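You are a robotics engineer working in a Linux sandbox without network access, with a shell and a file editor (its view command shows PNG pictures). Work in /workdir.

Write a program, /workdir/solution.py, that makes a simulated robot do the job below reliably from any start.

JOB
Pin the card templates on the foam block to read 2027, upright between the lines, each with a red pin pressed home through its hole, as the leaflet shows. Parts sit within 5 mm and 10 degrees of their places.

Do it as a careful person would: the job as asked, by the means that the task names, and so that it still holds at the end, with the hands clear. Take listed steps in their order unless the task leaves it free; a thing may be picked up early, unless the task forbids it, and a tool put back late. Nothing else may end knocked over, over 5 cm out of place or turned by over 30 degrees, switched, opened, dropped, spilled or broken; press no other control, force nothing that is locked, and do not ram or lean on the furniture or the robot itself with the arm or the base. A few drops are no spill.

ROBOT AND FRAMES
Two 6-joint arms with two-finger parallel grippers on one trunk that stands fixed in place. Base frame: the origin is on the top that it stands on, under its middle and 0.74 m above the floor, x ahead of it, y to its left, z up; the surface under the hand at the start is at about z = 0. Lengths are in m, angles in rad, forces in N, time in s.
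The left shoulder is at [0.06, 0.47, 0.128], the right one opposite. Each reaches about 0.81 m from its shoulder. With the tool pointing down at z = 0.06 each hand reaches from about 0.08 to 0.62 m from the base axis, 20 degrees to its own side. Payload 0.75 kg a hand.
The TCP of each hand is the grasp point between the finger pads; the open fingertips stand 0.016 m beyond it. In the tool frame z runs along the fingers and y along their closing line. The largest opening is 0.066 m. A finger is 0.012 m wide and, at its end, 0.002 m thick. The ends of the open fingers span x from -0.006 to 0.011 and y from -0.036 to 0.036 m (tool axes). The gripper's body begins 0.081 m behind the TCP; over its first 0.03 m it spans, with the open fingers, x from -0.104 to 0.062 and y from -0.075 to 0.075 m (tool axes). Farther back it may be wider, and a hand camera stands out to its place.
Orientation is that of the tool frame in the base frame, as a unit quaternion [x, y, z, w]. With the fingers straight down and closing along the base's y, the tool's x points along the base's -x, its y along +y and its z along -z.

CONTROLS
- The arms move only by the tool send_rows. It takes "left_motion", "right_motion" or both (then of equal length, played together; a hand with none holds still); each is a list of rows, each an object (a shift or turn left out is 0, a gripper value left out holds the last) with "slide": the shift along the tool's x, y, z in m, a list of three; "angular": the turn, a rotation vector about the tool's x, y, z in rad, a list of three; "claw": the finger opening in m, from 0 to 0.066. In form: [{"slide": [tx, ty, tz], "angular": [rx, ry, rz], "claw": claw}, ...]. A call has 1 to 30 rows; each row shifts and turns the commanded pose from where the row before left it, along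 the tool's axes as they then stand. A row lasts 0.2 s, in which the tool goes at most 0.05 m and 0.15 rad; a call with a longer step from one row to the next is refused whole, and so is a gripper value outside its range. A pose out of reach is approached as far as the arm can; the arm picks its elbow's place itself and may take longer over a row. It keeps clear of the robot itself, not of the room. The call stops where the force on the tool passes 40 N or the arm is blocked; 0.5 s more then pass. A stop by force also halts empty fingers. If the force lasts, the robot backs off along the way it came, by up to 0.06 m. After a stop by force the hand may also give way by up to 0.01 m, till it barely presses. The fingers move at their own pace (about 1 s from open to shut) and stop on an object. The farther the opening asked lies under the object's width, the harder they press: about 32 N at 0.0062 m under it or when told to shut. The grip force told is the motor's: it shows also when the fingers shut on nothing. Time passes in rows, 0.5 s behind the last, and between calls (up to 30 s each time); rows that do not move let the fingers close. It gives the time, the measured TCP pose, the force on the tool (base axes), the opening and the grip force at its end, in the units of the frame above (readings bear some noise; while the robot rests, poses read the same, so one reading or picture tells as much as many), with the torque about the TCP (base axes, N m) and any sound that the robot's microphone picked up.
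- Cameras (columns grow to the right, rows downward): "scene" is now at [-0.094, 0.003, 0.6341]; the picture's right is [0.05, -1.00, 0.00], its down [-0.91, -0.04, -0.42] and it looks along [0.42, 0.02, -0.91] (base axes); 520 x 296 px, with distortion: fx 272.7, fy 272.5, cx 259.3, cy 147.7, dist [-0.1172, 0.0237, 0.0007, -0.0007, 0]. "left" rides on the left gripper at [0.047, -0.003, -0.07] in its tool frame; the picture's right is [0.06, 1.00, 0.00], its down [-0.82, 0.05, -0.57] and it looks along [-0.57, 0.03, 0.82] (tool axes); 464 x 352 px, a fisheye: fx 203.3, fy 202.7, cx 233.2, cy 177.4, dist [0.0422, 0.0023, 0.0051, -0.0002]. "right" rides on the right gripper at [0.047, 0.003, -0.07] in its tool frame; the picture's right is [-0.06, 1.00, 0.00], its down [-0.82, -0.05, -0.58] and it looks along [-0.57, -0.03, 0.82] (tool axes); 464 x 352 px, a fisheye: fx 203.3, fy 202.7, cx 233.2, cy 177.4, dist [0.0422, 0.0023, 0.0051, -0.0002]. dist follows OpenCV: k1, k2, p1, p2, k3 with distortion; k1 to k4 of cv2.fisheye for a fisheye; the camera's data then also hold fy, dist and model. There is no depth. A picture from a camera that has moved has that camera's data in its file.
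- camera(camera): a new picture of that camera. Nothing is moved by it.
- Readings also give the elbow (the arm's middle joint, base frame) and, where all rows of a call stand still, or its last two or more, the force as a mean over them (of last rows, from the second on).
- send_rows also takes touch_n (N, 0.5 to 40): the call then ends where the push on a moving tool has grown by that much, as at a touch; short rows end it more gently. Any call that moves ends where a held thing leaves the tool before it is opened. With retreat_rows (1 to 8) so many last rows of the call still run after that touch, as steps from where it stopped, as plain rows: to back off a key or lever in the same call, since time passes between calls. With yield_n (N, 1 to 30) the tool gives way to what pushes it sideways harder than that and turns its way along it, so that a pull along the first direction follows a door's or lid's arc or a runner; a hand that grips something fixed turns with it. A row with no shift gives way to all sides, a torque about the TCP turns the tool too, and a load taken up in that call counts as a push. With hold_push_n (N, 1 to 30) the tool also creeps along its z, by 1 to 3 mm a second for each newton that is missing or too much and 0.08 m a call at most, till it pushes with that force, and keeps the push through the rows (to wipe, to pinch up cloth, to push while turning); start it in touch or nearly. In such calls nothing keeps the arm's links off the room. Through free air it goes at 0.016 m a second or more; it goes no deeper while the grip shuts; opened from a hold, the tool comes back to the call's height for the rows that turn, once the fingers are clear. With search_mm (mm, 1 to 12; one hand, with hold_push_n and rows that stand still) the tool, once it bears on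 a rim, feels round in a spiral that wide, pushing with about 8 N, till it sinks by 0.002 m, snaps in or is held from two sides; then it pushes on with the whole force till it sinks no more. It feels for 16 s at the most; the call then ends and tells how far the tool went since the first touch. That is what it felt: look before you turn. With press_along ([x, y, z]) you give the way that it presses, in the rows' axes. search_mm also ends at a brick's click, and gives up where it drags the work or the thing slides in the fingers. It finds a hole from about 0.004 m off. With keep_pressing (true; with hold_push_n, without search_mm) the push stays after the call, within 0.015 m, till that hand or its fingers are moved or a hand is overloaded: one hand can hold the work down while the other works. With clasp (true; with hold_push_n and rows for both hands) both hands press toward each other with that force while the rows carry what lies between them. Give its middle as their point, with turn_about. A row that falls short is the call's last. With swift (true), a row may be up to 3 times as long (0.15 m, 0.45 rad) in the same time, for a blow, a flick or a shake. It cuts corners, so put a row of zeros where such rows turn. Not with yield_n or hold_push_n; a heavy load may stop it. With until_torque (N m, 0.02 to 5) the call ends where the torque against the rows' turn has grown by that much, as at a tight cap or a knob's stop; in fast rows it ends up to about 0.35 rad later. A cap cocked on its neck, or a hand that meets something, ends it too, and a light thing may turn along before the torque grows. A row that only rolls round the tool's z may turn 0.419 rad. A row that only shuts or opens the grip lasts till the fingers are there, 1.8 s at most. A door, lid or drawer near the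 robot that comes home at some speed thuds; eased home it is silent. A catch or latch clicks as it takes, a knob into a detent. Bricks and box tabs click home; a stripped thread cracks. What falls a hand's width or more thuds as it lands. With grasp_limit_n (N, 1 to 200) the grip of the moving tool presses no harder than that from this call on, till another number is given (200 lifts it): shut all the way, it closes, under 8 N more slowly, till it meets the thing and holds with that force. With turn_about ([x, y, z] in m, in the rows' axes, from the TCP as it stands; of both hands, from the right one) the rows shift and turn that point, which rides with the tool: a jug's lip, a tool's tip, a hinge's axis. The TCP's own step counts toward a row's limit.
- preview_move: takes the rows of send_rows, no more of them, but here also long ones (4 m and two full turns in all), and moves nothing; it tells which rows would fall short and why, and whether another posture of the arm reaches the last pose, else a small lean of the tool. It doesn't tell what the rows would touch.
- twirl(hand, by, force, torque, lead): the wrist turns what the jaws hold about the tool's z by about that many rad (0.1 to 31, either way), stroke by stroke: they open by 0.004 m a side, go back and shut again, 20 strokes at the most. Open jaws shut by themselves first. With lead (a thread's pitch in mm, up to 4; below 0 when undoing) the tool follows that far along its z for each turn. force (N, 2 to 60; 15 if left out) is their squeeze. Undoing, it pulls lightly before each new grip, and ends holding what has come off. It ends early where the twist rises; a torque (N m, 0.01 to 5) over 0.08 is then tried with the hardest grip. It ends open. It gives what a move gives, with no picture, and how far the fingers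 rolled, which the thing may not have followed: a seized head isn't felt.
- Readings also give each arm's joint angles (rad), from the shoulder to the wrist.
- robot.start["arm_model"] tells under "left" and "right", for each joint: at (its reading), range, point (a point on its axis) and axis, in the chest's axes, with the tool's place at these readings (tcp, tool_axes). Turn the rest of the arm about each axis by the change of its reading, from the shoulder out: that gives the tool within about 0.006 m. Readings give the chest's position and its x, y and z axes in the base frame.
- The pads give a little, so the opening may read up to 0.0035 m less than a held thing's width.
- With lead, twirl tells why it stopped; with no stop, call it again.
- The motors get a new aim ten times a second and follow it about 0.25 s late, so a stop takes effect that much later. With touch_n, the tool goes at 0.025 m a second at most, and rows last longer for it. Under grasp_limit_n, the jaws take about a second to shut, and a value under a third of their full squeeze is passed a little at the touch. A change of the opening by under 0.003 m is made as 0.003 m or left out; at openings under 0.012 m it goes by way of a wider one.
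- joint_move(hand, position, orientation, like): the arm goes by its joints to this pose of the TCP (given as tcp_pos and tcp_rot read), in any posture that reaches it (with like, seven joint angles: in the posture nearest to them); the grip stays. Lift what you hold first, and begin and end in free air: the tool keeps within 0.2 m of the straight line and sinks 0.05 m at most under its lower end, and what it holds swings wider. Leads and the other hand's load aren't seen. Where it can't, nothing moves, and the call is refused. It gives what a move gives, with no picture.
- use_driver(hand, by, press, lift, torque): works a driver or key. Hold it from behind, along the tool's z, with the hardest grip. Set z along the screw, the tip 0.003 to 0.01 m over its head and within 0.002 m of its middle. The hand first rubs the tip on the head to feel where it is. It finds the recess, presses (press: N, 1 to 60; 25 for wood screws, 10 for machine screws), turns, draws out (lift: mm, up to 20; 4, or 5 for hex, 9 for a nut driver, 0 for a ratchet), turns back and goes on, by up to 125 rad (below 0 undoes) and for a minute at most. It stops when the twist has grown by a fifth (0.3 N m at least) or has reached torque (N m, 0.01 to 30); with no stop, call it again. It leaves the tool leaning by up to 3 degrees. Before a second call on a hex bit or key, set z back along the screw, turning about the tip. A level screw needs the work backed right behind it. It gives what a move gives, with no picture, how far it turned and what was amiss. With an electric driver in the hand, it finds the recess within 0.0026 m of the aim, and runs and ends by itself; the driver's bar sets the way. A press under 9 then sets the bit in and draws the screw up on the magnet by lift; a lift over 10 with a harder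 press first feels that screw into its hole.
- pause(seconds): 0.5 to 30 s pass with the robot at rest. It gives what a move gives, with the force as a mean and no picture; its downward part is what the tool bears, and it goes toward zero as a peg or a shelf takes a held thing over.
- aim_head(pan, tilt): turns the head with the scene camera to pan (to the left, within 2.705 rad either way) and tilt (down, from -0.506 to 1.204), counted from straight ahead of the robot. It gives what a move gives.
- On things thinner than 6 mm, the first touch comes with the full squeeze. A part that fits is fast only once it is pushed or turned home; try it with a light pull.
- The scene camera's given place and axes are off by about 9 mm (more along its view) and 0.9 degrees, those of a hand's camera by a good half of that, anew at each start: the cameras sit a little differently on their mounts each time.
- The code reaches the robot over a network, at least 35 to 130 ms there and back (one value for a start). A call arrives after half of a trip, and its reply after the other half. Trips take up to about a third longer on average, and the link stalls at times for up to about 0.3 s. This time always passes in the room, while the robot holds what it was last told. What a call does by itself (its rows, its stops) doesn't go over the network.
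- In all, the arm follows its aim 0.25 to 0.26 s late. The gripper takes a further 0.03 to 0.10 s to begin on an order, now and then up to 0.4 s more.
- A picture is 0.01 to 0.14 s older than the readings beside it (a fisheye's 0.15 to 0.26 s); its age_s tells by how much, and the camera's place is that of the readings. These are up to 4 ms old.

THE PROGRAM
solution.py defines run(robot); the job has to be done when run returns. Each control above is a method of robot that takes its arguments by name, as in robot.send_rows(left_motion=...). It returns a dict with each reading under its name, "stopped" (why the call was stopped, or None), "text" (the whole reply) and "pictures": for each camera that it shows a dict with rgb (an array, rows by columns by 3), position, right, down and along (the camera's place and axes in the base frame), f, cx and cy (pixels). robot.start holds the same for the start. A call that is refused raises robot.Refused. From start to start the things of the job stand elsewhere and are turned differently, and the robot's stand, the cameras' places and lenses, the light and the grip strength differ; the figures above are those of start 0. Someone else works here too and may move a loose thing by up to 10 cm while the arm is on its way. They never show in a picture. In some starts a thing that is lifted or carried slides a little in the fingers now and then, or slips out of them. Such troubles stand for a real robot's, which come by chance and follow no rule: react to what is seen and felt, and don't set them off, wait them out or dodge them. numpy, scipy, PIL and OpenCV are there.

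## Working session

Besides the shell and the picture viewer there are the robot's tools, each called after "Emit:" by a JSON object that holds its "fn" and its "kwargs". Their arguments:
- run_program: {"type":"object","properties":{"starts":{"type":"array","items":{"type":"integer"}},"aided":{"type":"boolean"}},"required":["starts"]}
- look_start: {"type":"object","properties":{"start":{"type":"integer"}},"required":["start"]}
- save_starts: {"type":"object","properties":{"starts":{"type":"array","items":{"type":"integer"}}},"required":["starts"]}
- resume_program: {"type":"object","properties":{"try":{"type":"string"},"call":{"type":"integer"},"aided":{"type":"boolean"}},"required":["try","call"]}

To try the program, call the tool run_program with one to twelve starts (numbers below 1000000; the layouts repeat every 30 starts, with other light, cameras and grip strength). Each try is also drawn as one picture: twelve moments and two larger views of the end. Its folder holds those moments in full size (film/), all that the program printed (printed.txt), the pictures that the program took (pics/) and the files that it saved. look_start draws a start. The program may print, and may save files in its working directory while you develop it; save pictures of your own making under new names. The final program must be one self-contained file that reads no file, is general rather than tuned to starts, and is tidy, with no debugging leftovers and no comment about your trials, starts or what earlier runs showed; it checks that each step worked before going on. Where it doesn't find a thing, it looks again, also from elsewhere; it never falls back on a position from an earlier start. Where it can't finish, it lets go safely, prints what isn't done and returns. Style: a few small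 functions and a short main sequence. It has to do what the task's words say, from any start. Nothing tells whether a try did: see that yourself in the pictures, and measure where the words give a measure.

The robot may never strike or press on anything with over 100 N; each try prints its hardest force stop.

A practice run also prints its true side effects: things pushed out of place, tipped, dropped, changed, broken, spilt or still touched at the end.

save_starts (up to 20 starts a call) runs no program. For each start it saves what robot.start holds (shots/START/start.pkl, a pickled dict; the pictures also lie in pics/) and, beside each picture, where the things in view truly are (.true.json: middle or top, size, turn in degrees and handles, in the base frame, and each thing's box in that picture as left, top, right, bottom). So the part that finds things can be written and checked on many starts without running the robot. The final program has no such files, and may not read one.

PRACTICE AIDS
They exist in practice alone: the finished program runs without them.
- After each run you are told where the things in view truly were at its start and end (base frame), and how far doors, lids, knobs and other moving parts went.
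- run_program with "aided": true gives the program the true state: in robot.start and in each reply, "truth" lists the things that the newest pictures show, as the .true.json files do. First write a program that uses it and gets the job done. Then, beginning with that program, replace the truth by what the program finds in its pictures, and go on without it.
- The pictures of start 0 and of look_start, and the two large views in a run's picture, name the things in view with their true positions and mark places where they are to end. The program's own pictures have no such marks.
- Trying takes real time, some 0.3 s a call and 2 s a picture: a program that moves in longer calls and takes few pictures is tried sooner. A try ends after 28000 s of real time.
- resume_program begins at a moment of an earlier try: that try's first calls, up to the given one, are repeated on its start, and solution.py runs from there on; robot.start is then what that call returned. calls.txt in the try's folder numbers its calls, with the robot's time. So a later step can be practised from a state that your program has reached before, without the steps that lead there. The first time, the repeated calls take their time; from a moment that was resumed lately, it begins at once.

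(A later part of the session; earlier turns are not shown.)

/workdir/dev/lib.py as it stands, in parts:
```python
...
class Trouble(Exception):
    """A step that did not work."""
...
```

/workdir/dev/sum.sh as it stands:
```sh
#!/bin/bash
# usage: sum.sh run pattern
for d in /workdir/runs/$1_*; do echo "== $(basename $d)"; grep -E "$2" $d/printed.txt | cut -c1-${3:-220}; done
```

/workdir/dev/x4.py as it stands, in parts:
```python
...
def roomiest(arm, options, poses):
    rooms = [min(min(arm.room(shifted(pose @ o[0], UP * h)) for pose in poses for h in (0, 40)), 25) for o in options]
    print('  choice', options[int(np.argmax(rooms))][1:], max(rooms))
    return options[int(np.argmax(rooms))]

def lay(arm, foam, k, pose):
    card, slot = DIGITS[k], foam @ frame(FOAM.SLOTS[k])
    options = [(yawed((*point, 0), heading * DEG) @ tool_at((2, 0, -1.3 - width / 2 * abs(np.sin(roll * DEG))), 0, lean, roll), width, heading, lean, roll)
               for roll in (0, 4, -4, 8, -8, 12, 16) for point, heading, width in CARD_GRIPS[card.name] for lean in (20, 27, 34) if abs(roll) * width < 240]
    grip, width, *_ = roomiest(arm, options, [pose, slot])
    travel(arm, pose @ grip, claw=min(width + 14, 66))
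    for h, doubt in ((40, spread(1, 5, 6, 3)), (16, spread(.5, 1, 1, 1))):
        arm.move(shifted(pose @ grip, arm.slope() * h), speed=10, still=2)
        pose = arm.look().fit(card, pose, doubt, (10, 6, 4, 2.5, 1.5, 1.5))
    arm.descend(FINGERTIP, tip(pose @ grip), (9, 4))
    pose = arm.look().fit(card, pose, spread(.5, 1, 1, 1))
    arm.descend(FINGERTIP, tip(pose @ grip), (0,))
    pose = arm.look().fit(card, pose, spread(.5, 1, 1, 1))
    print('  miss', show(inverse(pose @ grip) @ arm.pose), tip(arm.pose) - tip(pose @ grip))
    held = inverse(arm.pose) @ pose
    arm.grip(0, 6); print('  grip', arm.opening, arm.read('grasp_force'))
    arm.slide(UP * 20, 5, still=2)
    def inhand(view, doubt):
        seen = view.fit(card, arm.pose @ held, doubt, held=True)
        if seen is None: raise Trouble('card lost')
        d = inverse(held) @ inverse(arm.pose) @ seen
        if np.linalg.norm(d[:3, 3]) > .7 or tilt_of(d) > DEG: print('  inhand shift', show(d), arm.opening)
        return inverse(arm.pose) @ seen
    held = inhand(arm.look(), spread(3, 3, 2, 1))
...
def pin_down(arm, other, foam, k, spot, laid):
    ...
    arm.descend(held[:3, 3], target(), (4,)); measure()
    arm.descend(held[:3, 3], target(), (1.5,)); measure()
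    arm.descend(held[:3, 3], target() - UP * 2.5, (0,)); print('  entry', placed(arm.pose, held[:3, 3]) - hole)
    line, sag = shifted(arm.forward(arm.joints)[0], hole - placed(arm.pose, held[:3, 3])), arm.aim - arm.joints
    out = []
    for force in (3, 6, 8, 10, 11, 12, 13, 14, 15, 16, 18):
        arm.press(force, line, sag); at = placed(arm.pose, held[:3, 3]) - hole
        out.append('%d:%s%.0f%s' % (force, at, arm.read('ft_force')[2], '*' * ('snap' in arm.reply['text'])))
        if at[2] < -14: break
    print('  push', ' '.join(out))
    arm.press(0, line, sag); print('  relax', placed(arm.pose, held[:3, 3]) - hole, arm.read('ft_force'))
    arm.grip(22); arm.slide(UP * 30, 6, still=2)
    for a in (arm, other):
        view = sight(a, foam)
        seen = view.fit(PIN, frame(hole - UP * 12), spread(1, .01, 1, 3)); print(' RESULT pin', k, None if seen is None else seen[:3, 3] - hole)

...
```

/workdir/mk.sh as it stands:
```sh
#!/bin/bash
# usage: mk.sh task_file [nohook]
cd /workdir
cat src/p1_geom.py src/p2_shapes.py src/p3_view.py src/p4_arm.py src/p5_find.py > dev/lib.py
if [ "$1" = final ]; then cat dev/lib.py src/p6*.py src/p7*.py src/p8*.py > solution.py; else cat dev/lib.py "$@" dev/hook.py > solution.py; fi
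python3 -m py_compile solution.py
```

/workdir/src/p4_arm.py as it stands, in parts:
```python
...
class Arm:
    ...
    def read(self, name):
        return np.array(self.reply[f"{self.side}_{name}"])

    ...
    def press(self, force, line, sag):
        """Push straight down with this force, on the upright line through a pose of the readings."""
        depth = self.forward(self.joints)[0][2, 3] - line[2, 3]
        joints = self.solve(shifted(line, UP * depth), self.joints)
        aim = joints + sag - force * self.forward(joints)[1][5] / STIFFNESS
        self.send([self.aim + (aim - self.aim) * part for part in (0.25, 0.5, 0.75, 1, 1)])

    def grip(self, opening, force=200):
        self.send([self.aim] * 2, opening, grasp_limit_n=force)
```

Emit:
{"fn": "run_program", "kwargs": {"starts": [1,2,4], "aided": true}}

```text
start 1: the program ran to its end; ended at 396 s after 303 calls; force stops 0; side effects: none; picture: runs/021_start1/film.png
truly, at the start (base frame, m): punched card two middle [0.245, 0.182, 0.019], turned -90.0 degrees; punched card nought middle [0.141, 0.182, 0.019], turned -90.0 degrees; punched card two middle [0.141, 0.258, 0.019], turned -90.0 degrees; punched card seven middle [0.245, 0.258, 0.019], turned -90.0 degrees; red push pin middle [0.153, -0.186, 0.029], turned -90.0 degrees; red push pin middle [0.153, -0.214, 0.029], turned -90.0 degrees; red push pin middle [0.153, -0.242, 0.029], turned -90.0 degrees; red push pin middle [0.153, -0.27, 0.029], turned -90.0 degrees; template leaflet middle [0.465, 0.002, 0.133], turned -93.0 degrees; template work board middle [0.193, 0.0, 0.014], turned -90.0 degrees; ruled foam block middle [0.131, 0.0, 0.032], turned -90.0 degrees
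truly, at the end (base frame, m): punched card two middle [0.132, -0.032, 0.054], turned -89.0 degrees; punched card nought middle [0.13, 0.031, 0.054], turned -87.0 degrees; punched card two middle [0.132, 0.094, 0.054], turned -92.0 degrees; punched card seven middle [0.132, -0.091, 0.054], turned -89.0 degrees; red push pin middle [0.121, -0.093, 0.061], turned -126.0 degrees; red push pin middle [0.125, -0.031, 0.056], turned -99.0 degrees; red push pin middle [0.153, 0.032, 0.057], turned -119.0 degrees; red push pin middle [0.125, 0.095, 0.057], turned -98.0 degrees; template work board middle [0.193, 0.0, 0.014], turned -90.0 degrees; ruled foam block middle [0.131, 0.0, 0.032], turned -90.0 degrees; template leaflet middle [0.465, 0.002, 0.133], turned -93.0 degrees
 0.6  0.5 -0. ] [ 0.6  0.3 -0. ] (0.6 0.4 -0.0 | 0.0 0.0 1.1)
  choice (-35, 30) 25
  room 139.82188873565985
  miss [-0.6  0.6  0.6]
  held (16.2 0.7 30.5 | 167.5 25.6 -27.6) 11.2
  single (0.2 0.6 0.4 | 0.4 0.9 -0.0)
  two-view (-1.0 1.3 -1.0 | -0.1 -0.9 0.0) tip [-1.7  2.7  9.3] [ 4.9  8.   8.8 10. ] tilt 0.9 [2]
  two-view (0.4 0.0 -0.1 | -0.1 -1.1 0.0) tip [0.2 0.7 4.2] [ 5.2 10.   9.  10. ] tilt 1.9 [2]
  two-view (-0.2 0.1 0.1 | 0.6 0.9 -0.0) tip [-0.2  0.4  1.3] [ 5.2 10.   8.8 10. ] tilt 1.2 [1]
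  entry [ 0.7 -0.5  0.5]
  push 3:[ 0.8 -0.3 -2.1]4 6:[ 0.7 -0.4 -7.3]5 8:[  0.8  -0.3 -12.4]6* 10:[  0.8  -0.7 -16.3]11
  relax [  0.9  -0.1 -16.6] [ 0.5 -2.2  9.7]
 RESULT pin 2 [  1.1  -0.4 -11.9]
 RESULT pin 2 [ -0.2   0.1 -13. ]
SLOT 3
  choice (14, 90, 27, 16) 25
  miss (-2.1 -0.3 0.4 | 0.1 0.2 0.4) [-0.1 -2.   0.7]
  grip 13.100000000000001 8.0
  inhand shift (1.1 -1.5 1.2 | -1.7 0.4 -0.1) 13.100000000000001
  inhand shift (1.0 0.5 -1.8 | 0.7 -7.7 -0.2) 12.8
  inhand shift (1.3 1.5 0.9 | 0.7 -1.2 1.5) 12.8
  rise 8.025001210823149
  inhand shift (-1.8 -1.1 -0.8 | -0.7 1.0 -1.9) 12.8
  inhand shift (-0.1 -0.7 -0.3 | -0.4 0.3 -0.1) 12.8
  hole at [-0.2  0.8 -0.2] (-0.2 0.8 7.8 | -0.3 0.9 0.1)
 RESULT card 3 [-1.1  3.  -0.1] [-1.2  3.4 -0. ] (-1.0 3.4 -0.0 | 0.0 0.0 -2.0)
  choice (-35, 30) 25
  room 132.97104204906915
  miss [0.3 1.  0.9]
  held (16.0 1.4 31.1 | 167.0 26.0 -27.8) 10.9
  single (0.7 1.0 -0.0 | 0.2 0.1 0.0)
  two-view (-0.8 2.1 -1.5 | 0.5 -1.0 0.0) tip [-1.2  3.9  6.9] [ 5.4 10.   8.8  4.4] tilt 1.3 [2]
  two-view (0.1 0.0 0.1 | 0.5 0.3 -0.0) tip [-0.3  1.5  5.7] [ 5.1 10.   8.8  4.7] tilt 1.5 [2]
  two-view (-0.1 0.1 -0.0 | -0.0 -0.2 0.0) tip [ 0.4 -0.1  0.5] [ 5.1 10.   7.6 10. ] tilt 1.8 [2]
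  entry [-0.3  2.1  1.6]
  push 3:[-0.5  2.5  1.4]11 6:[-0.3  2.5  1.4]14 8:[-0.5  2.2  1.2]14 10:[-0.6  2.1  1.2]18 11:[-0.6  2.1  1.1]19 12:[-0.5  2.2  1.1]19 13:[-0.8  2.   1.1]20 14:[-0.4  0.9 -1.9]16 15:[-0.8  1.6 -2.4]22 16:[ 0.2 -0.9 -7.5]15 18:[  0.9  -5.5 -20.7]10
  relax [  1.3  -1.6 -20.8] [-0.3 -3.7  8.5]
  v109 Pin m=0.28 NONE (127.5 -103.4 41.0 | 0.0 0.0 0.0) cam [0. 0. 0.] [0. 0. 0.]
 RESULT pin 3 None
  v110 Pin m=0.15 NONE (127.5 -103.4 41.0 | 0.0 0.0 0.0) cam [0. 0. 0.] [0. 0. 0.]
 RESULT pin 3 None
     true two [132 -32  54] -89 0; nought [130  31  54] -87 0; two [132  94  54] -92 0; seven [132 -91  54] -89 0; pin [121 -93  61] -126 90; pin [125 -31  56] -99 0; pin [153  32  57] -119 0; pin [125  95  57] -98 0
cpu 6 views 111

start 2: the program ran to its end; ended at 390 s after 300 calls; force stops 0; side effects: none; picture: runs/021_start2/film.png
truly, at the start (base frame, m): punched card two middle [0.345, 0.082, 0.019], turned -90.0 degrees; punched card nought middle [0.241, 0.082, 0.019], turned -90.0 degrees; punched card two middle [0.241, 0.158, 0.019], turned -90.0 degrees; punched card seven middle [0.345, 0.158, 0.019], turned -90.0 degrees; red push pin middle [0.253, -0.286, 0.029], turned -90.0 degrees; red push pin middle [0.253, -0.314, 0.029], turned -90.0 degrees; red push pin middle [0.253, -0.342, 0.029], turned -90.0 degrees; red push pin middle [0.253, -0.37, 0.029], turned -90.0 degrees; ruled foam block middle [0.231, -0.1, 0.032], turned -90.0 degrees; template work board middle [0.293, -0.1, 0.014], turned -90.0 degrees; template leaflet middle [0.553, -0.076, 0.133], turned -93.0 degrees
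truly, at the end (base frame, m): punched card two middle [0.231, -0.133, 0.054], turned -90.0 degrees; punched card nought middle [0.231, -0.071, 0.054], turned -88.0 degrees; punched card two middle [0.231, -0.008, 0.054], turned -92.0 degrees; punched card seven middle [0.23, -0.196, 0.054], turned -91.0 degrees; red push pin middle [0.23, -0.2, 0.056], turned -103.0 degrees; red push pin middle [0.224, -0.132, 0.056], turned -102.0 degrees; red push pin middle [0.252, -0.069, 0.056], turned -102.0 degrees; red push pin middle [0.224, -0.006, 0.056], turned -109.0 degrees; ruled foam block middle [0.23, -0.101, 0.032], turned -90.0 degrees; template work board middle [0.293, -0.1, 0.014], turned -90.0 degrees; template leaflet middle [0.553, -0.076, 0.133], turned -93.0 degrees
2.6]5* 11:[ -1.    0.9 -16.7]10
  relax [ -0.7   1.  -15.6] [0.6 0.1 7. ]
 RESULT pin 1 [  0.2   1.  -13. ]
 RESULT pin 1 [ -0.1   0.  -13.5]
SLOT 2
  choice (58.6, 90, 27, 0) 25
  miss (0.6 -0.7 0.3 | -0.3 -0.0 -0.5) [-0.6  0.4 -0.6]
  grip 58.2 5.4
  inhand shift (-1.0 0.0 0.1 | -0.9 -0.2 0.0) 58.2
  rise 2.091544147696581
  hole at [ 1.1 -0.4  1.2] (1.1 -0.4 3.3 | -0.1 0.4 0.3)
 RESULT card 2 [ 0.8 -0.6 -0. ] [ 0.8 -0.7 -0. ] (0.8 -0.6 -0.0 | 0.1 0.1 0.4)
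  choice (-35, 30) 25
  room 110.8775884432327
  miss [-0.2  0.   0.8]
  held (15.9 0.5 31.0 | 166.8 25.7 -27.7) 11.1
  single (0.1 0.1 0.8 | 0.4 0.5 -0.0)
  two-view (-1.3 0.6 -0.8 | -1.3 -1.6 0.0) tip [-1.1  1.8  6.1] [ 5.  10.   8.1  9.7] tilt 2.1 [2]
  two-view (0.1 -0.1 0.3 | 0.3 0.5 -0.0) tip [-0.6  1.4  4.7] [ 5.6 10.   8.1  9.7] tilt 1.5 [2]
  two-view (0.2 -0.1 -0.0 | -0.2 -0.4 -0.0) tip [0.8 0.8 2. ] [ 5.9 10.   8.1 10. ] tilt 2.0 [2]
  entry [ 0.2 -1.1 -0.4]
  push 3:[ 0.  -0.5 -0.8]3 6:[-0.  -0.3 -2.7]4 8:[ 0.3 -0.5 -6.2]5 10:[-0.  -0.3 -9.4]8 11:[  0.1  -0.4 -13.9]6* 12:[  0.1  -0.2 -17.3]10
  relax [  0.3  -0.2 -16.4] [-0.7  0.6  3.5]
 RESULT pin 2 [  0.4  -0.  -12.7]
 RESULT pin 2 [ -0.3   0.1 -13.1]
SLOT 3
  choice (14, 90, 34, -8) 20.51579852055704
  miss (1.1 -0.1 -0.0 | -0.1 -0.9 -0.5) [-0.1  0.6 -0.6]
  grip 13.2 8.5
  inhand shift (-0.4 -1.4 -0.2 | -3.1 0.5 1.6) 13.2
  rise 2.305879425105303
  hole at [-0.4 -0.9  3.3] (-0.4 -0.9 5.6 | -0.4 1.0 -0.2)
 RESULT card 3 [-0.3 -0.2 -0.1] [-0.3 -0.1 -0. ] (-0.3 -0.1 -0.0 | -0.0 0.1 -0.5)
  choice (-35, 30) 25
  room 124.4391020745872
  miss [ 1.1 -0.5  1. ]
  held (14.8 0.5 31.8 | 166.8 25.6 -27.8) 11.1
  single (-0.4 -0.0 0.5 | -0.2 1.7 -0.0)
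  two-view (-1.6 1.7 -1.3 | 0.8 -3.3 0.0) tip [-1.4  4.2  5.1] [3.6 9.1 6.9 6.2] tilt 3.7 [2]
  two-view (-0.2 -0.0 -0.1 | -0.3 0.5 -0.0) tip [0.1 1.  3.7] [ 3.9 10.   6.9  6.2] tilt 3.2 [2]
  two-view (0.3 -0.0 -0.0 | -0.1 -0.4 0.0) tip [ 0.5 -0.3  2.5] [ 3.9 10.   6.2  7.6] tilt 3.6 [2]
  entry [ 0.7  0.  -1.1]
  push 3:[ 0.5 -0.2 -2.4]4 6:[ 0.1 -0.3 -4.4]6 8:[ 0.1 -0.1 -7.4]5 10:[  0.3   0.  -10.1]9 11:[  0.   -0.  -13.7]6* 12:[  0.5  -0.  -15.6]8
  relax [  0.3  -0.  -15.4] [0.3 0.8 2.8]
 RESULT pin 3 [  0.3  -0.4 -12.8]
 RESULT pin 3 [ -0.6   0.4 -12.9]
     true two [ 231 -133   54] -90 0; nought [231 -71  54] -88 0; two [231  -8  54] -92 0; seven [ 230 -196   54] -91 0; pin [ 230 -200   56] -103 0; pin [ 224 -132   56] -102 0; pin [252 -69  56] -102 0; pin [224  -6  56] -109 0
cpu 7 views 111

start 4: the program ran to its end; ended at 376 s after 299 calls; force stops 0; side effects: none; picture: runs/021_start4/film.png
truly, at the start (base frame, m): punched card two middle [0.245, 0.182, 0.019], turned -90.0 degrees; punched card nought middle [0.141, 0.182, 0.019], turned -90.0 degrees; punched card two middle [0.141, 0.258, 0.019], turned -90.0 degrees; punched card seven middle [0.245, 0.258, 0.019], turned -90.0 degrees; red push pin middle [0.153, -0.186, 0.029], turned -90.0 degrees; red push pin middle [0.153, -0.214, 0.029], turned -90.0 degrees; red push pin middle [0.153, -0.242, 0.029], turned -90.0 degrees; red push pin middle [0.153, -0.27, 0.029], turned -90.0 degrees; template leaflet middle [0.445, 0.068, 0.133], turned -91.0 degrees; template work board middle [0.193, 0.0, 0.014], turned -90.0 degrees; ruled foam block middle [0.131, 0.0, 0.032], turned -90.0 degrees
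truly, at the end (base frame, m): punched card two middle [0.13, -0.033, 0.054], turned -89.0 degrees; punched card nought middle [0.13, 0.029, 0.054], turned -88.0 degrees; punched card two middle [0.131, 0.094, 0.054], turned -90.0 degrees; punched card seven middle [0.13, -0.095, 0.054], turned -89.0 degrees; red push pin middle [0.131, -0.1, 0.056], turned -117.0 degrees; red push pin middle [0.125, -0.032, 0.056], turned -96.0 degrees; red push pin middle [0.153, 0.031, 0.056], turned -116.0 degrees; red push pin middle [0.125, 0.094, 0.056], turned -107.0 degrees; template leaflet middle [0.445, 0.068, 0.133], turned -91.0 degrees; ruled foam block middle [0.131, -0.001, 0.032], turned -90.0 degrees; template work board middle [0.193, 0.0, 0.014], turned -90.0 degrees
8   1.1 -12.6]
 RESULT pin 1 [  0.    0.1 -13.1]
SLOT 2
  choice (44, 0, 20, 0) 25
  miss (-0.4 -0.2 0.6 | 0.0 -0.2 0.3) [-0.7  0.1 -0.5]
  grip 43.3 5.1
  inhand shift (0.6 0.0 1.1 | 0.4 0.2 0.3) 43.3
  rise 2.7174787719098106
  hole at [-0.1 -0.7  1.6] (-0.1 -0.5 4.4 | -0.2 -0.3 1.4)
 RESULT card 2 [-0.7 -0.5  0. ] [-0.6 -0.5  0.1] (-0.6 -0.4 0.1 | -0.0 0.1 0.9)
  choice (-35, 30) 25
  room 131.6914804448324
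  miss [-0.4  0.3  0.6]
  held (16.1 0.6 30.7 | 166.9 25.8 -27.8) 11.1
  single (0.2 0.2 0.7 | -0.1 1.0 -0.0)
  two-view (-1.6 2.3 -1.0 | 1.7 -0.3 0.0) tip [-1.9  4.2  6.7] [ 4.2  9.6  8.3 10. ] tilt 1.6 [1]
  two-view (0.1 -0.7 0.1 | -1.9 -0.2 -0.0) tip [0.1 0.2 5.2] [ 5.2  8.3  8.3 10. ] tilt 0.5 [1]
  two-view (0.1 -0.3 0.0 | -0.7 -0.4 0.0) tip [0.4 0.3 2.2] [ 5.  10.   8.4 10. ] tilt 0.9 [1]
  entry [-0.1 -0.1 -0.5]
  push 3:[ 0.2 -0.3 -1. ]4 6:[ 0.  -0.1 -5.8]3 8:[-0.1 -0.2 -8.8]8 10:[ -0.   -0.3 -13.8]7* 11:[ -0.1  -0.3 -17.9]8
  relax [  0.3  -0.2 -16.5] [ 0.9 -0.8  6.7]
 RESULT pin 2 [  0.7  -0.4 -12.3]
 RESULT pin 2 [ -0.4   0.  -13.1]
SLOT 3
  choice (14, 90, 27, 12) 25
  miss (-0.0 -0.4 0.1 | 0.4 0.2 0.8) [-0.4  0.   0. ]
  grip 13.299999999999999 4.2
  inhand shift (0.3 -0.1 -0.0 | -1.5 0.8 -0.2) 13.299999999999999
  inhand shift (-0.2 -0.7 -0.8 | 0.3 -0.5 -0.7) 13.299999999999999
  rise 3.269727702518665
  hole at [ 0.  -1.7  0.4] (-0.0 -1.7 3.7 | 0.3 0.6 0.7)
 RESULT card 3 [-0.2 -1.1  0. ] [-0.2 -1.1  0. ] (-0.3 -1.1 0.0 | 0.0 0.0 1.4)
  choice (-35, 30) 25
  room 124.77544288193955
  miss [1.3 0.2 0.9]
  held (15.0 1.2 31.6 | 166.7 26.1 -28.1) 11.1
  single (0.7 0.4 1.0 | -0.4 1.3 -0.0)
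  v104 Needle m=0.12 NONE (136.8 -90.5 62.6 | -0.6 -2.0 -10.6) cam [0. 0. 0.] [0. 0. 0.]
  two-view (0.1 1.5 -0.5 | -0.7 -1.9 0.0) tip [0.8 3.3 7.6] [ 5.4 10.   7.6  1.2] tilt 2.1 [1]
  two-view (-0.1 0.2 -0.3 | -0.1 -0.9 0.0) tip [-0.7  0.3  2.2] [6.  9.6 7.1 6.8] tilt 2.9 [1]
  two-view (0.0 -0.0 -0.0 | -0.2 -0.1 0.0) tip [-0.6  0.   1.9] [6.  9.2 6.2 7.6] tilt 3.2 [1]
  entry [ 0.8 -0.2  0.4]
  push 3:[ 1.1 -0.7 -1.4]3 6:[ 0.9 -0.6 -5.4]3 8:[ 1.1 -0.9 -8.1]6 10:[  1.2  -0.7 -12.4]6* 11:[  1.5  -0.8 -17. ]8
  relax [  1.6  -0.7 -16.2] [ 0.7 -1.9  8.1]
 RESULT pin 3 [  0.6  -0.3 -12.4]
 RESULT pin 3 [  0.4  -0.2 -12.6]
     true two [130 -33  54] -89 0; nought [130  29  54] -88 0; two [131  94  54] -90 0; seven [130 -95  54] -89 0; pin [ 131 -100   56] -117 0; pin [125 -32  56] -96 0; pin [153  31  56] -116 0; pin [125  94  56] -107 0
cpu 7 views 111
```

```bash
cd /workdir; python3 - <<'E'
s=open('dev/x4.py').read()
s=s.replace("(2, 0, -1.3 - width / 2","(2, 0, -3.3 - width / 2").replace("arm.grip(0, 6)","arm.grip(0, 10)").replace("for h in (0, 40)), 25)","for h in (0, 40)), 18)")
s=s.replace("        if at[2] < -14: break\n","        if at[2] < -14: break\n        if at[2] > -1 and force > 7: print('  JAM', out); arm.press(0, line, sag); raise Trouble('jam')\n")
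open('dev/x4.py','w').write(s)
s=open('dev/hook.py').read()
s=s.replace("LOG=[]\n","LOG=[]\nimport builtins\n_F=open('log.txt','w')\ndef print(*a): builtins.print(*a,file=_F,flush=True)\n",1)
open('dev/hook.py','w').write(s)
E
sed -i 's/printed.txt/log.txt/' dev/sum.sh; ./mk.sh dev/x4.py
```

```text
(no output)
```

Emit:
{"fn": "run_program", "kwargs": {"starts": [5,6,7,8,9,10,11,12,13,14], "aided": true}}

```text
start 5: the program ran to its end; ended at 383 s after 298 calls; force stops 0; side effects: none; picture: runs/022_start5/film.png
truly, at the start (base frame, m): punched card two middle [0.245, 0.182, 0.019], turned -90.0 degrees; punched card nought middle [0.141, 0.182, 0.019], turned -90.0 degrees; punched card two middle [0.141, 0.258, 0.019], turned -90.0 degrees; punched card seven middle [0.245, 0.258, 0.019], turned -90.0 degrees; red push pin middle [0.153, -0.186, 0.029], turned -90.0 degrees; red push pin middle [0.153, -0.214, 0.029], turned -90.0 degrees; red push pin middle [0.153, -0.242, 0.029], turned -90.0 degrees; red push pin middle [0.153, -0.27, 0.029], turned -90.0 degrees; template leaflet middle [0.479, 0.043, 0.133], turned -90.0 degrees; template work board middle [0.193, 0.0, 0.014], turned -90.0 degrees; ruled foam block middle [0.131, 0.0, 0.032], turned -90.0 degrees
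truly, at the end (base frame, m): punched card two middle [0.131, -0.032, 0.054], turned -88.0 degrees; punched card nought middle [0.13, 0.031, 0.054], turned -88.0 degrees; punched card two middle [0.131, 0.096, 0.054], turned -89.0 degrees; punched card seven middle [0.13, -0.094, 0.054], turned -90.0 degrees; red push pin middle [0.131, -0.099, 0.056], turned -102.0 degrees; red push pin middle [0.125, -0.031, 0.056], turned -102.0 degrees; red push pin middle [0.153, 0.032, 0.056], turned -102.0 degrees; red push pin middle [0.125, 0.095, 0.056], turned -103.0 degrees; ruled foam block middle [0.131, 0.0, 0.032], turned -90.0 degrees; template work board middle [0.193, 0.0, 0.014], turned -90.0 degrees; template leaflet middle [0.479, 0.043, 0.133], turned -90.0 degrees

start 6: the program ran to its end; ended at 309 s after 235 calls; force stops 0; side effects: none; picture: runs/022_start6/film.png
truly, at the start (base frame, m): punched card two middle [0.295, 0.232, 0.019], turned -90.0 degrees; punched card nought middle [0.191, 0.232, 0.019], turned -90.0 degrees; punched card two middle [0.191, 0.308, 0.019], turned -90.0 degrees; punched card seven middle [0.295, 0.308, 0.019], turned -90.0 degrees; red push pin middle [0.203, -0.136, 0.029], turned -90.0 degrees; red push pin middle [0.203, -0.164, 0.029], turned -90.0 degrees; red push pin middle [0.203, -0.192, 0.029], turned -90.0 degrees; red push pin middle [0.203, -0.22, 0.029], turned -90.0 degrees; ruled foam block middle [0.181, 0.05, 0.032], turned -90.0 degrees; template work board middle [0.243, 0.05, 0.014], turned -90.0 degrees; template leaflet middle [0.53, 0.021, 0.133], turned -91.0 degrees
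truly, at the end (base frame, m): punched card two middle [0.181, 0.018, 0.054], turned -89.0 degrees; punched card nought middle [0.179, 0.08, 0.054], turned -88.0 degrees; punched card two middle [0.191, 0.308, 0.019], turned -90.0 degrees; punched card seven middle [0.179, -0.03, 0.054], turned -91.0 degrees; red push pin middle [0.18, -0.05, 0.055], turned -101.0 degrees; red push pin middle [0.174, 0.018, 0.056], turned -102.0 degrees; red push pin middle [0.202, 0.081, 0.056], turned -111.0 degrees; red push pin middle [0.203, -0.22, 0.029], turned -90.0 degrees; ruled foam block middle [0.18, 0.049, 0.032], turned -90.0 degrees; template work board middle [0.243, 0.05, 0.014], turned -90.0 degrees; template leaflet middle [0.53, 0.021, 0.133], turned -91.0 degrees

start 7: the program ran to its end; ended at 379 s after 296 calls; force stops 0; side effects: none; picture: runs/022_start7/film.png
truly, at the start (base frame, m): punched card two middle [0.245, 0.182, 0.019], turned -90.0 degrees; punched card nought middle [0.141, 0.182, 0.019], turned -90.0 degrees; punched card two middle [0.141, 0.258, 0.019], turned -90.0 degrees; punched card seven middle [0.245, 0.258, 0.019], turned -90.0 degrees; red push pin middle [0.153, -0.186, 0.029], turned -90.0 degrees; red push pin middle [0.153, -0.214, 0.029], turned -90.0 degrees; red push pin middle [0.153, -0.242, 0.029], turned -90.0 degrees; red push pin middle [0.153, -0.27, 0.029], turned -90.0 degrees; template leaflet middle [0.455, -0.032, 0.133], turned -87.0 degrees; template work board middle [0.193, 0.0, 0.014], turned -90.0 degrees; ruled foam block middle [0.131, 0.0, 0.032], turned -90.0 degrees
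truly, at the end (base frame, m): punched card two middle [0.131, -0.033, 0.054], turned -89.0 degrees; punched card nought middle [0.13, 0.03, 0.054], turned -89.0 degrees; punched card two middle [0.13, 0.093, 0.054], turned -91.0 degrees; punched card seven middle [0.129, -0.084, 0.054], turned -88.0 degrees; red push pin middle [0.131, -0.1, 0.056], turned -94.0 degrees; red push pin middle [0.125, -0.032, 0.056], turned -99.0 degrees; red push pin middle [0.153, 0.031, 0.056], turned -100.0 degrees; red push pin middle [0.125, 0.094, 0.056], turned -103.0 degrees; template work board middle [0.193, 0.0, 0.014], turned -90.0 degrees; ruled foam block middle [0.131, 0.0, 0.032], turned -90.0 degrees; template leaflet middle [0.455, -0.032, 0.133], turned -87.0 degrees

start 8: the program ran to its end; ended at 380 s after 298 calls; force stops 0; side effects: none; picture: runs/022_start8/film.png
truly, at the start (base frame, m): punched card two middle [0.245, 0.132, 0.019], turned -90.0 degrees; punched card nought middle [0.141, 0.132, 0.019], turned -90.0 degrees; punched card two middle [0.141, 0.208, 0.019], turned -90.0 degrees; punched card seven middle [0.245, 0.208, 0.019], turned -90.0 degrees; red push pin middle [0.153, -0.236, 0.029], turned -90.0 degrees; red push pin middle [0.153, -0.264, 0.029], turned -90.0 degrees; red push pin middle [0.153, -0.292, 0.029], turned -90.0 degrees; red push pin middle [0.153, -0.32, 0.029], turned -90.0 degrees; template leaflet middle [0.474, -0.048, 0.133], turned -93.0 degrees; template work board middle [0.193, -0.05, 0.014], turned -90.0 degrees; ruled foam block middle [0.131, -0.05, 0.032], turned -90.0 degrees
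truly, at the end (base frame, m): punched card two middle [0.13, -0.081, 0.054], turned -89.0 degrees; punched card nought middle [0.13, -0.019, 0.054], turned -89.0 degrees; punched card two middle [0.131, 0.044, 0.054], turned -90.0 degrees; punched card seven middle [0.129, -0.144, 0.054], turned -89.0 degrees; red push pin middle [0.131, -0.15, 0.056], turned -101.0 degrees; red push pin middle [0.124, -0.082, 0.056], turned -101.0 degrees; red push pin middle [0.152, -0.018, 0.056], turned -105.0 degrees; red push pin middle [0.124, 0.044, 0.056], turned -101.0 degrees; template work board middle [0.193, -0.05, 0.014], turned -90.0 degrees; ruled foam block middle [0.13, -0.05, 0.032], turned -90.0 degrees; template leaflet middle [0.474, -0.048, 0.133], turned -93.0 degrees

start 9: the program ran to its end; ended at 375 s after 289 calls; force stops 0; side effects: none; picture: runs/022_start9/film.png
truly, at the start (base frame, m): punched card two middle [0.245, 0.232, 0.019], turned -90.0 degrees; punched card nought middle [0.141, 0.232, 0.019], turned -90.0 degrees; punched card two middle [0.141, 0.308, 0.019], turned -90.0 degrees; punched card seven middle [0.245, 0.308, 0.019], turned -90.0 degrees; red push pin middle [0.153, -0.136, 0.029], turned -90.0 degrees; red push pin middle [0.153, -0.164, 0.029], turned -90.0 degrees; red push pin middle [0.153, -0.192, 0.029], turned -90.0 degrees; red push pin middle [0.153, -0.22, 0.029], turned -90.0 degrees; template leaflet middle [0.451, 0.013, 0.133], turned -91.0 degrees; template work board middle [0.193, 0.05, 0.014], turned -90.0 degrees; ruled foam block middle [0.131, 0.05, 0.032], turned -90.0 degrees
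truly, at the end (base frame, m): punched card two middle [0.13, 0.018, 0.054], turned -90.0 degrees; punched card nought middle [0.13, 0.081, 0.054], turned -88.0 degrees; punched card two middle [0.131, 0.143, 0.054], turned -90.0 degrees; punched card seven middle [0.13, -0.046, 0.054], turned -87.0 degrees; red push pin middle [0.131, -0.05, 0.056], turned -101.0 degrees; red push pin middle [0.125, 0.018, 0.056], turned -101.0 degrees; red push pin middle [0.13, 0.084, 0.059], turned -56.0 degrees; red push pin middle [0.124, 0.144, 0.056], turned -119.0 degrees; ruled foam block middle [0.131, 0.05, 0.032], turned -90.0 degrees; template work board middle [0.193, 0.05, 0.014], turned -90.0 degrees; template leaflet middle [0.451, 0.013, 0.133], turned -91.0 degrees

start 10: the program ran to its end; ended at 317 s after 253 calls; force stops 0; side effects: none; picture: runs/022_start10/film.png
truly, at the start (base frame, m): punched card two middle [0.345, 0.082, 0.019], turned -90.0 degrees; punched card nought middle [0.241, 0.082, 0.019], turned -90.0 degrees; punched card two middle [0.241, 0.158, 0.019], turned -90.0 degrees; punched card seven middle [0.345, 0.158, 0.019], turned -90.0 degrees; red push pin middle [0.253, -0.286, 0.029], turned -90.0 degrees; red push pin middle [0.253, -0.314, 0.029], turned -90.0 degrees; red push pin middle [0.253, -0.342, 0.029], turned -90.0 degrees; red push pin middle [0.253, -0.37, 0.029], turned -90.0 degrees; ruled foam block middle [0.231, -0.1, 0.032], turned -90.0 degrees; template work board middle [0.293, -0.1, 0.014], turned -90.0 degrees; template leaflet middle [0.57, -0.138, 0.133], turned -86.0 degrees; door lever middle [0.722, 0.762, 0.281], turned to -0.0 degrees (shut 0.0, open 40.0)
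truly, at the end (base frame, m): punched card two middle [0.231, -0.133, 0.054], turned -89.0 degrees; punched card nought middle [0.23, -0.069, 0.054], turned -92.0 degrees; punched card two middle [0.232, -0.006, 0.054], turned -89.0 degrees; punched card seven middle [0.236, -0.193, 0.054], turned -93.0 degrees; red push pin middle [0.253, -0.286, 0.029], turned -90.0 degrees; red push pin middle [0.224, -0.132, 0.056], turned -102.0 degrees; red push pin middle [0.252, -0.069, 0.056], turned -103.0 degrees; red push pin middle [0.224, -0.006, 0.056], turned -101.0 degrees; ruled foam block middle [0.23, -0.101, 0.032], turned -90.0 degrees; template work board middle [0.293, -0.1, 0.014], turned -90.0 degrees; template leaflet middle [0.57, -0.138, 0.133], turned -86.0 degrees
truly, parts that move: door lever turns from 0 (shut) to 40 (open) degrees: -0 at the start, -0 to -0 on the way, -0 at the end

start 11: the program crashed; ended at 23 s after 7 calls; force stops 0; side effects: none; picture: runs/022_start11/film.png
truly, at the start (base frame, m): punched card two middle [0.245, 0.132, 0.019], turned -90.0 degrees; punched card nought middle [0.141, 0.132, 0.019], turned -90.0 degrees; punched card two middle [0.141, 0.208, 0.019], turned -90.0 degrees; punched card seven middle [0.245, 0.208, 0.019], turned -90.0 degrees; red push pin middle [0.153, -0.236, 0.029], turned -90.0 degrees; red push pin middle [0.153, -0.264, 0.029], turned -90.0 degrees; red push pin middle [0.153, -0.292, 0.029], turned -90.0 degrees; red push pin middle [0.153, -0.32, 0.029], turned -90.0 degrees; template work board middle [0.193, -0.05, 0.014], turned -90.0 degrees; ruled foam block middle [0.131, -0.05, 0.032], turned -90.0 degrees; template leaflet middle [0.458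, -0.123, 0.133], turned -90.0 degrees
truly, at the end (base frame, m): punched card two middle [0.245, 0.132, 0.019], turned -90.0 degrees; punched card nought middle [0.141, 0.132, 0.019], turned -90.0 degrees; punched card two middle [0.141, 0.208, 0.019], turned -90.0 degrees; punched card seven middle [0.245, 0.208, 0.019], turned -90.0 degrees; red push pin middle [0.153, -0.236, 0.029], turned -90.0 degrees; red push pin middle [0.153, -0.264, 0.029], turned -90.0 degrees; red push pin middle [0.153, -0.292, 0.029], turned -90.0 degrees; red push pin middle [0.153, -0.32, 0.029], turned -90.0 degrees; template leaflet middle [0.458, -0.123, 0.133], turned -90.0 degrees; template work board middle [0.193, -0.05, 0.014], turned -90.0 degrees; ruled foam block middle [0.131, -0.05, 0.032], turned -90.0 degrees
Traceback (most recent call last):
  File "solution.py", line 773, in run
    try: _run(Spy(robot))
         ~~~~^^^^^^^^^^^^
  File "solution.py", line 704, in run
    c = placed(foam, [50, 200, 0]); c[2] = REST_Z
  File "solution.py", line 37, in placed
    return np.asarray(points, float) @ pose[:3, :3].T + pose[:3, 3]
                                       ~~~~^^^^^^^^
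TypeError: 'NoneType' object is not subscriptable

start 12: the program ran to its end; ended at 389 s after 299 calls; force stops 0; side effects: none; picture: runs/022_start12/film.png
truly, at the start (base frame, m): punched card two middle [0.245, 0.182, 0.019], turned -90.0 degrees; punched card nought middle [0.141, 0.182, 0.019], turned -90.0 degrees; punched card two middle [0.141, 0.258, 0.019], turned -90.0 degrees; punched card seven middle [0.245, 0.258, 0.019], turned -90.0 degrees; red push pin middle [0.153, -0.186, 0.029], turned -90.0 degrees; red push pin middle [0.153, -0.214, 0.029], turned -90.0 degrees; red push pin middle [0.153, -0.242, 0.029], turned -90.0 degrees; red push pin middle [0.153, -0.27, 0.029], turned -90.0 degrees; template leaflet middle [0.471, 0.057, 0.133], turned -89.0 degrees; template work board middle [0.193, 0.0, 0.014], turned -90.0 degrees; ruled foam block middle [0.131, 0.0, 0.032], turned -90.0 degrees
truly, at the end (base frame, m): punched card two middle [0.131, -0.032, 0.054], turned -88.0 degrees; punched card nought middle [0.131, 0.029, 0.054], turned -88.0 degrees; punched card two middle [0.132, 0.093, 0.054], turned -89.0 degrees; punched card seven middle [0.131, -0.095, 0.054], turned -91.0 degrees; red push pin middle [0.131, -0.1, 0.056], turned -101.0 degrees; red push pin middle [0.125, -0.032, 0.056], turned -101.0 degrees; red push pin middle [0.153, 0.031, 0.056], turned -101.0 degrees; red push pin middle [0.125, 0.094, 0.056], turned -103.0 degrees; template leaflet middle [0.471, 0.057, 0.133], turned -89.0 degrees; template work board middle [0.193, 0.0, 0.014], turned -90.0 degrees; ruled foam block middle [0.131, -0.001, 0.032], turned -90.0 degrees

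start 13: the program ran to its end; ended at 372 s after 296 calls; force stops 0; side effects: none; picture: runs/022_start13/film.png
truly, at the start (base frame, m): punched card two middle [0.245, 0.182, 0.019], turned -90.0 degrees; punched card nought middle [0.141, 0.182, 0.019], turned -90.0 degrees; punched card two middle [0.141, 0.258, 0.019], turned -90.0 degrees; punched card seven middle [0.245, 0.258, 0.019], turned -90.0 degrees; red push pin middle [0.153, -0.186, 0.029], turned -90.0 degrees; red push pin middle [0.153, -0.214, 0.029], turned -90.0 degrees; red push pin middle [0.153, -0.242, 0.029], turned -90.0 degrees; red push pin middle [0.153, -0.27, 0.029], turned -90.0 degrees; template leaflet middle [0.45, -0.016, 0.133], turned -88.0 degrees; template work board middle [0.193, 0.0, 0.014], turned -90.0 degrees; ruled foam block middle [0.131, 0.0, 0.032], turned -90.0 degrees
truly, at the end (base frame, m): punched card two middle [0.131, -0.033, 0.054], turned -94.0 degrees; punched card nought middle [0.131, 0.03, 0.054], turned -87.0 degrees; punched card two middle [0.132, 0.093, 0.054], turned -90.0 degrees; punched card seven middle [0.131, -0.095, 0.054], turned -89.0 degrees; red push pin middle [0.131, -0.1, 0.056], turned -101.0 degrees; red push pin middle [0.125, -0.032, 0.056], turned -103.0 degrees; red push pin middle [0.153, 0.031, 0.056], turned -100.0 degrees; red push pin middle [0.125, 0.094, 0.056], turned -101.0 degrees; ruled foam block middle [0.131, -0.001, 0.032], turned -90.0 degrees; template work board middle [0.193, 0.0, 0.014], turned -90.0 degrees; template leaflet middle [0.45, -0.016, 0.133], turned -88.0 degrees

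start 14: the program ran to its end; ended at 372 s after 295 calls; force stops 0; side effects: none; picture: runs/022_start14/film.png
truly, at the start (base frame, m): punched card two middle [0.245, 0.182, 0.019], turned -90.0 degrees; punched card nought middle [0.141, 0.182, 0.019], turned -90.0 degrees; punched card two middle [0.141, 0.258, 0.019], turned -90.0 degrees; punched card seven middle [0.245, 0.258, 0.019], turned -90.0 degrees; red push pin middle [0.153, -0.186, 0.029], turned -90.0 degrees; red push pin middle [0.153, -0.214, 0.029], turned -90.0 degrees; red push pin middle [0.153, -0.242, 0.029], turned -90.0 degrees; red push pin middle [0.153, -0.27, 0.029], turned -90.0 degrees; template leaflet middle [0.461, 0.06, 0.133], turned -85.0 degrees; template work board middle [0.193, 0.0, 0.014], turned -90.0 degrees; ruled foam block middle [0.131, 0.0, 0.032], turned -90.0 degrees
truly, at the end (base frame, m): punched card two middle [0.131, -0.032, 0.054], turned -89.0 degrees; punched card nought middle [0.13, 0.029, 0.054], turned -89.0 degrees; punched card two middle [0.131, 0.092, 0.054], turned -92.0 degrees; punched card seven middle [0.13, -0.096, 0.054], turned -88.0 degrees; red push pin middle [0.13, -0.1, 0.056], turned -102.0 degrees; red push pin middle [0.124, -0.032, 0.056], turned -102.0 degrees; red push pin middle [0.152, 0.031, 0.056], turned -104.0 degrees; red push pin middle [0.135, 0.103, 0.061], turned -52.0 degrees; template leaflet middle [0.461, 0.06, 0.133], turned -85.0 degrees; template work board middle [0.193, 0.0, 0.014], turned -90.0 degrees; ruled foam block middle [0.13, -0.001, 0.032], turned -90.0 degrees
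```

```bash
cd /workdir; dev/sum.sh 022 "FAILED|#|JAM|RESULT card|DIP" 110 | sed 's/RESULT card/C/; s/(.*|/|/' | awk '/^==/{printf "\n%s ", $2; next} /^ C/{gsub(/\[[^\]]*\] \[/,"["); printf "%s;", $0; next} {printf "\n   %s\n", $0}' | cut -c1-260; python3 - <<'E'
import re,glob
for d in sorted(glob.glob('/workdir/runs/022_*')):
    slot=None
    for l in open(d+'/log.txt'):
        if l.startswith('SLOT'): slot=l[5]
        m=re.match(r'  (inhand shift|single|two-view) \((\S+) (\S+) (\S+) \| (\S+) (\S+) (\S+)\)',l)
        if m:
            v=[float(x) for x in m.groups()[1:]]
            if sum(x*x for x in v[:3])>(3.3 if m[1]=='two-view' else 2.3)**2 or max(map(abs,v[3:]))>5: print(d[-7:],slot,l.strip()[:110])
E
```

```text
022_start10  C 0 [ 1.2  0.3 -0.1] | 0.0 0.0 0.6); C 1 [-0.7  0.7 -0. ] | 0.0 0.0 -1.4); C 2 [ 1.1 -1.   0. ] | 0.1 0.0 0.8);
     #245 stopped in row 5 (left hand): the held thing left the tool; the commanded pose is now the measured one

    FAILED Trouble('card lost')

     #247 stopped in row 1 (left hand): the held thing left the tool; the commanded pose is now the measured one

022_start11 
022_start12  C 0 [ 1.4  0.4 -0.1] | 0.0 0.0 0.6); C 1 [ 0.5  0.6 -0. ] | -0.0 -0.0 2.0); C 2 [ 0.4 -0.8 -0.1] | 0.0 0.0 1.7); C 3 [ 0.2 -0.3 -0.1] | 0.0 0.0 -0.2);
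022_start13  C 0 [ 1.1  0.1 -0. ] | 0.0 0.0 -0.3); C 1 [ 0.2  0.4 -0. ] | 0.0 -0.0 2.4); C 2 [-0.3 -0.3  0. ] | 0.0 0.1 -4.3); C 3 [ 0.7  0.1 -0. ] | 0.0 0.1 1.1);
022_start14  C 0 [ 1.1  0.4 -0.1] | -0.0 -0.0 -0.0);
     JAM ['3:[ 1.2 -1.9 -0. ]-0', '6:[ 1.1 -2.  -1.2]1', '8:[ 0.7 -1.6 -0.7]2']

    FAILED Trouble('jam')
 C 1 [-0.1  0.2  0. ] | -0.0 0.0 1.4); C 2 [ 0.5  0.8 -0. ] | 0.0 0.0 1.0); C 3 [-0.2  0.2 -0. ] | 0.0 0.0 1.2);
022_start5  C 0 [-0.8  1.2 -0. ] | 0.0 0.1 0.7); C 1 [-0.5 -0.  -0. ] | -0.0 -0.0 1.3); C 2 [-0.1 -0.8  0. ] | 0.0 0.1 1.2); C 3 [-0.3 -0.6 -0. ] | 0.1 0.0 1.2);
022_start6 
    FAILED ValueError('matmul: Input operand 0 does not have enough dimensions (has 0, gufunc core with signature
 C 1 [-0.4  0.5 -0. ] | -0.0 -0.0 1.1); C 2 [ 1.  -0.4  0. ] | -0.0 0.1 0.4); C 3 [-0.8  1.2 -0. ] | 0.0 0.0 -0.0);
022_start7  C 0 [ 1.5 -0.8 -0.1] | 0.0 0.0 -0.2); C 1 [-0.4  0.  -0. ] | -0.0 -0.0 1.7); C 2 [ 0.3 -0.5  0. ] | -0.0 0.1 0.8); C 3 [-0.7  9.  -0.1] | 0.0 0.0 1.5);
022_start8  C 0 [ 1.3 -0.6 -0.1] | 0.0 0.0 -0.1); C 1 [-0.2 -0.2 -0.1] | -0.0 -0.0 0.3); C 2 [-0.2 -0.2  0. ] | 0.0 0.1 0.5); C 3 [-1.4  0.3 -0. ] | 0.0 0.1 1.5);
022_start9  C 0 [ 0.7 -0.9 -0.1] | 0.0 0.0 -0.0); C 1 [ 0.  1. -0.] | -0.0 -0.0 2.1);
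    FAILED Trouble('pin lost')
 C 2 [-0.7  0.3  0. ] | 0.0 0.1 0.3); C 3 [-0.5 -1.3 -0. ] | 0.0 0.1 2.4);
start12 3 inhand shift (2.6 -1.8 0.9 | -1.1 -0.1 0.8) 13.0
start12 3 inhand shift (1.3 1.6 1.2 | 1.7 -2.3 1.8) 13.0
start12 3 inhand shift (-1.7 -1.4 -1.1 | -1.6 1.6 -2.2) 13.0
start13 0 inhand shift (-0.5 1.7 -0.5 | -0.2 -0.3 -7.8) 42.2
start13 3 inhand shift (3.2 -1.3 0.5 | -0.9 0.6 0.7) 12.9
start14 3 two-view (-4.4 1.5 -2.1 | 1.8 2.3 0.0) tip [-5.7  4.5  5.9] [ 5.9 10.   9.   2.1] tilt 2.8 [2]
start14 3 two-view (2.3 -0.7 0.0 | -2.0 -5.5 0.3) tip [ 1.3 -1.2  1.6] [ 5.  10.   8.   6.8] tilt 2.0 [2]
_start6 1 single (0.7 1.7 1.7 | 0.3 -0.3 0.0)
_start7 3 inhand shift (0.5 0.5 -1.8 | -2.0 -7.4 0.3) 12.9
_start9 2 two-view (-2.1 2.0 -1.7 | -0.7 0.3 -0.0) tip [-4.3  3.5  6.6] [ 4.8 10.   8.8 10. ] tilt 0.8 [1]
_start9 3 two-view (1.2 -0.2 -0.5 | -2.3 -5.9 0.2) tip [0.8 1.5 8.8] [ 3.9 10.   7.6  4.4] tilt 6.3 [1]
```

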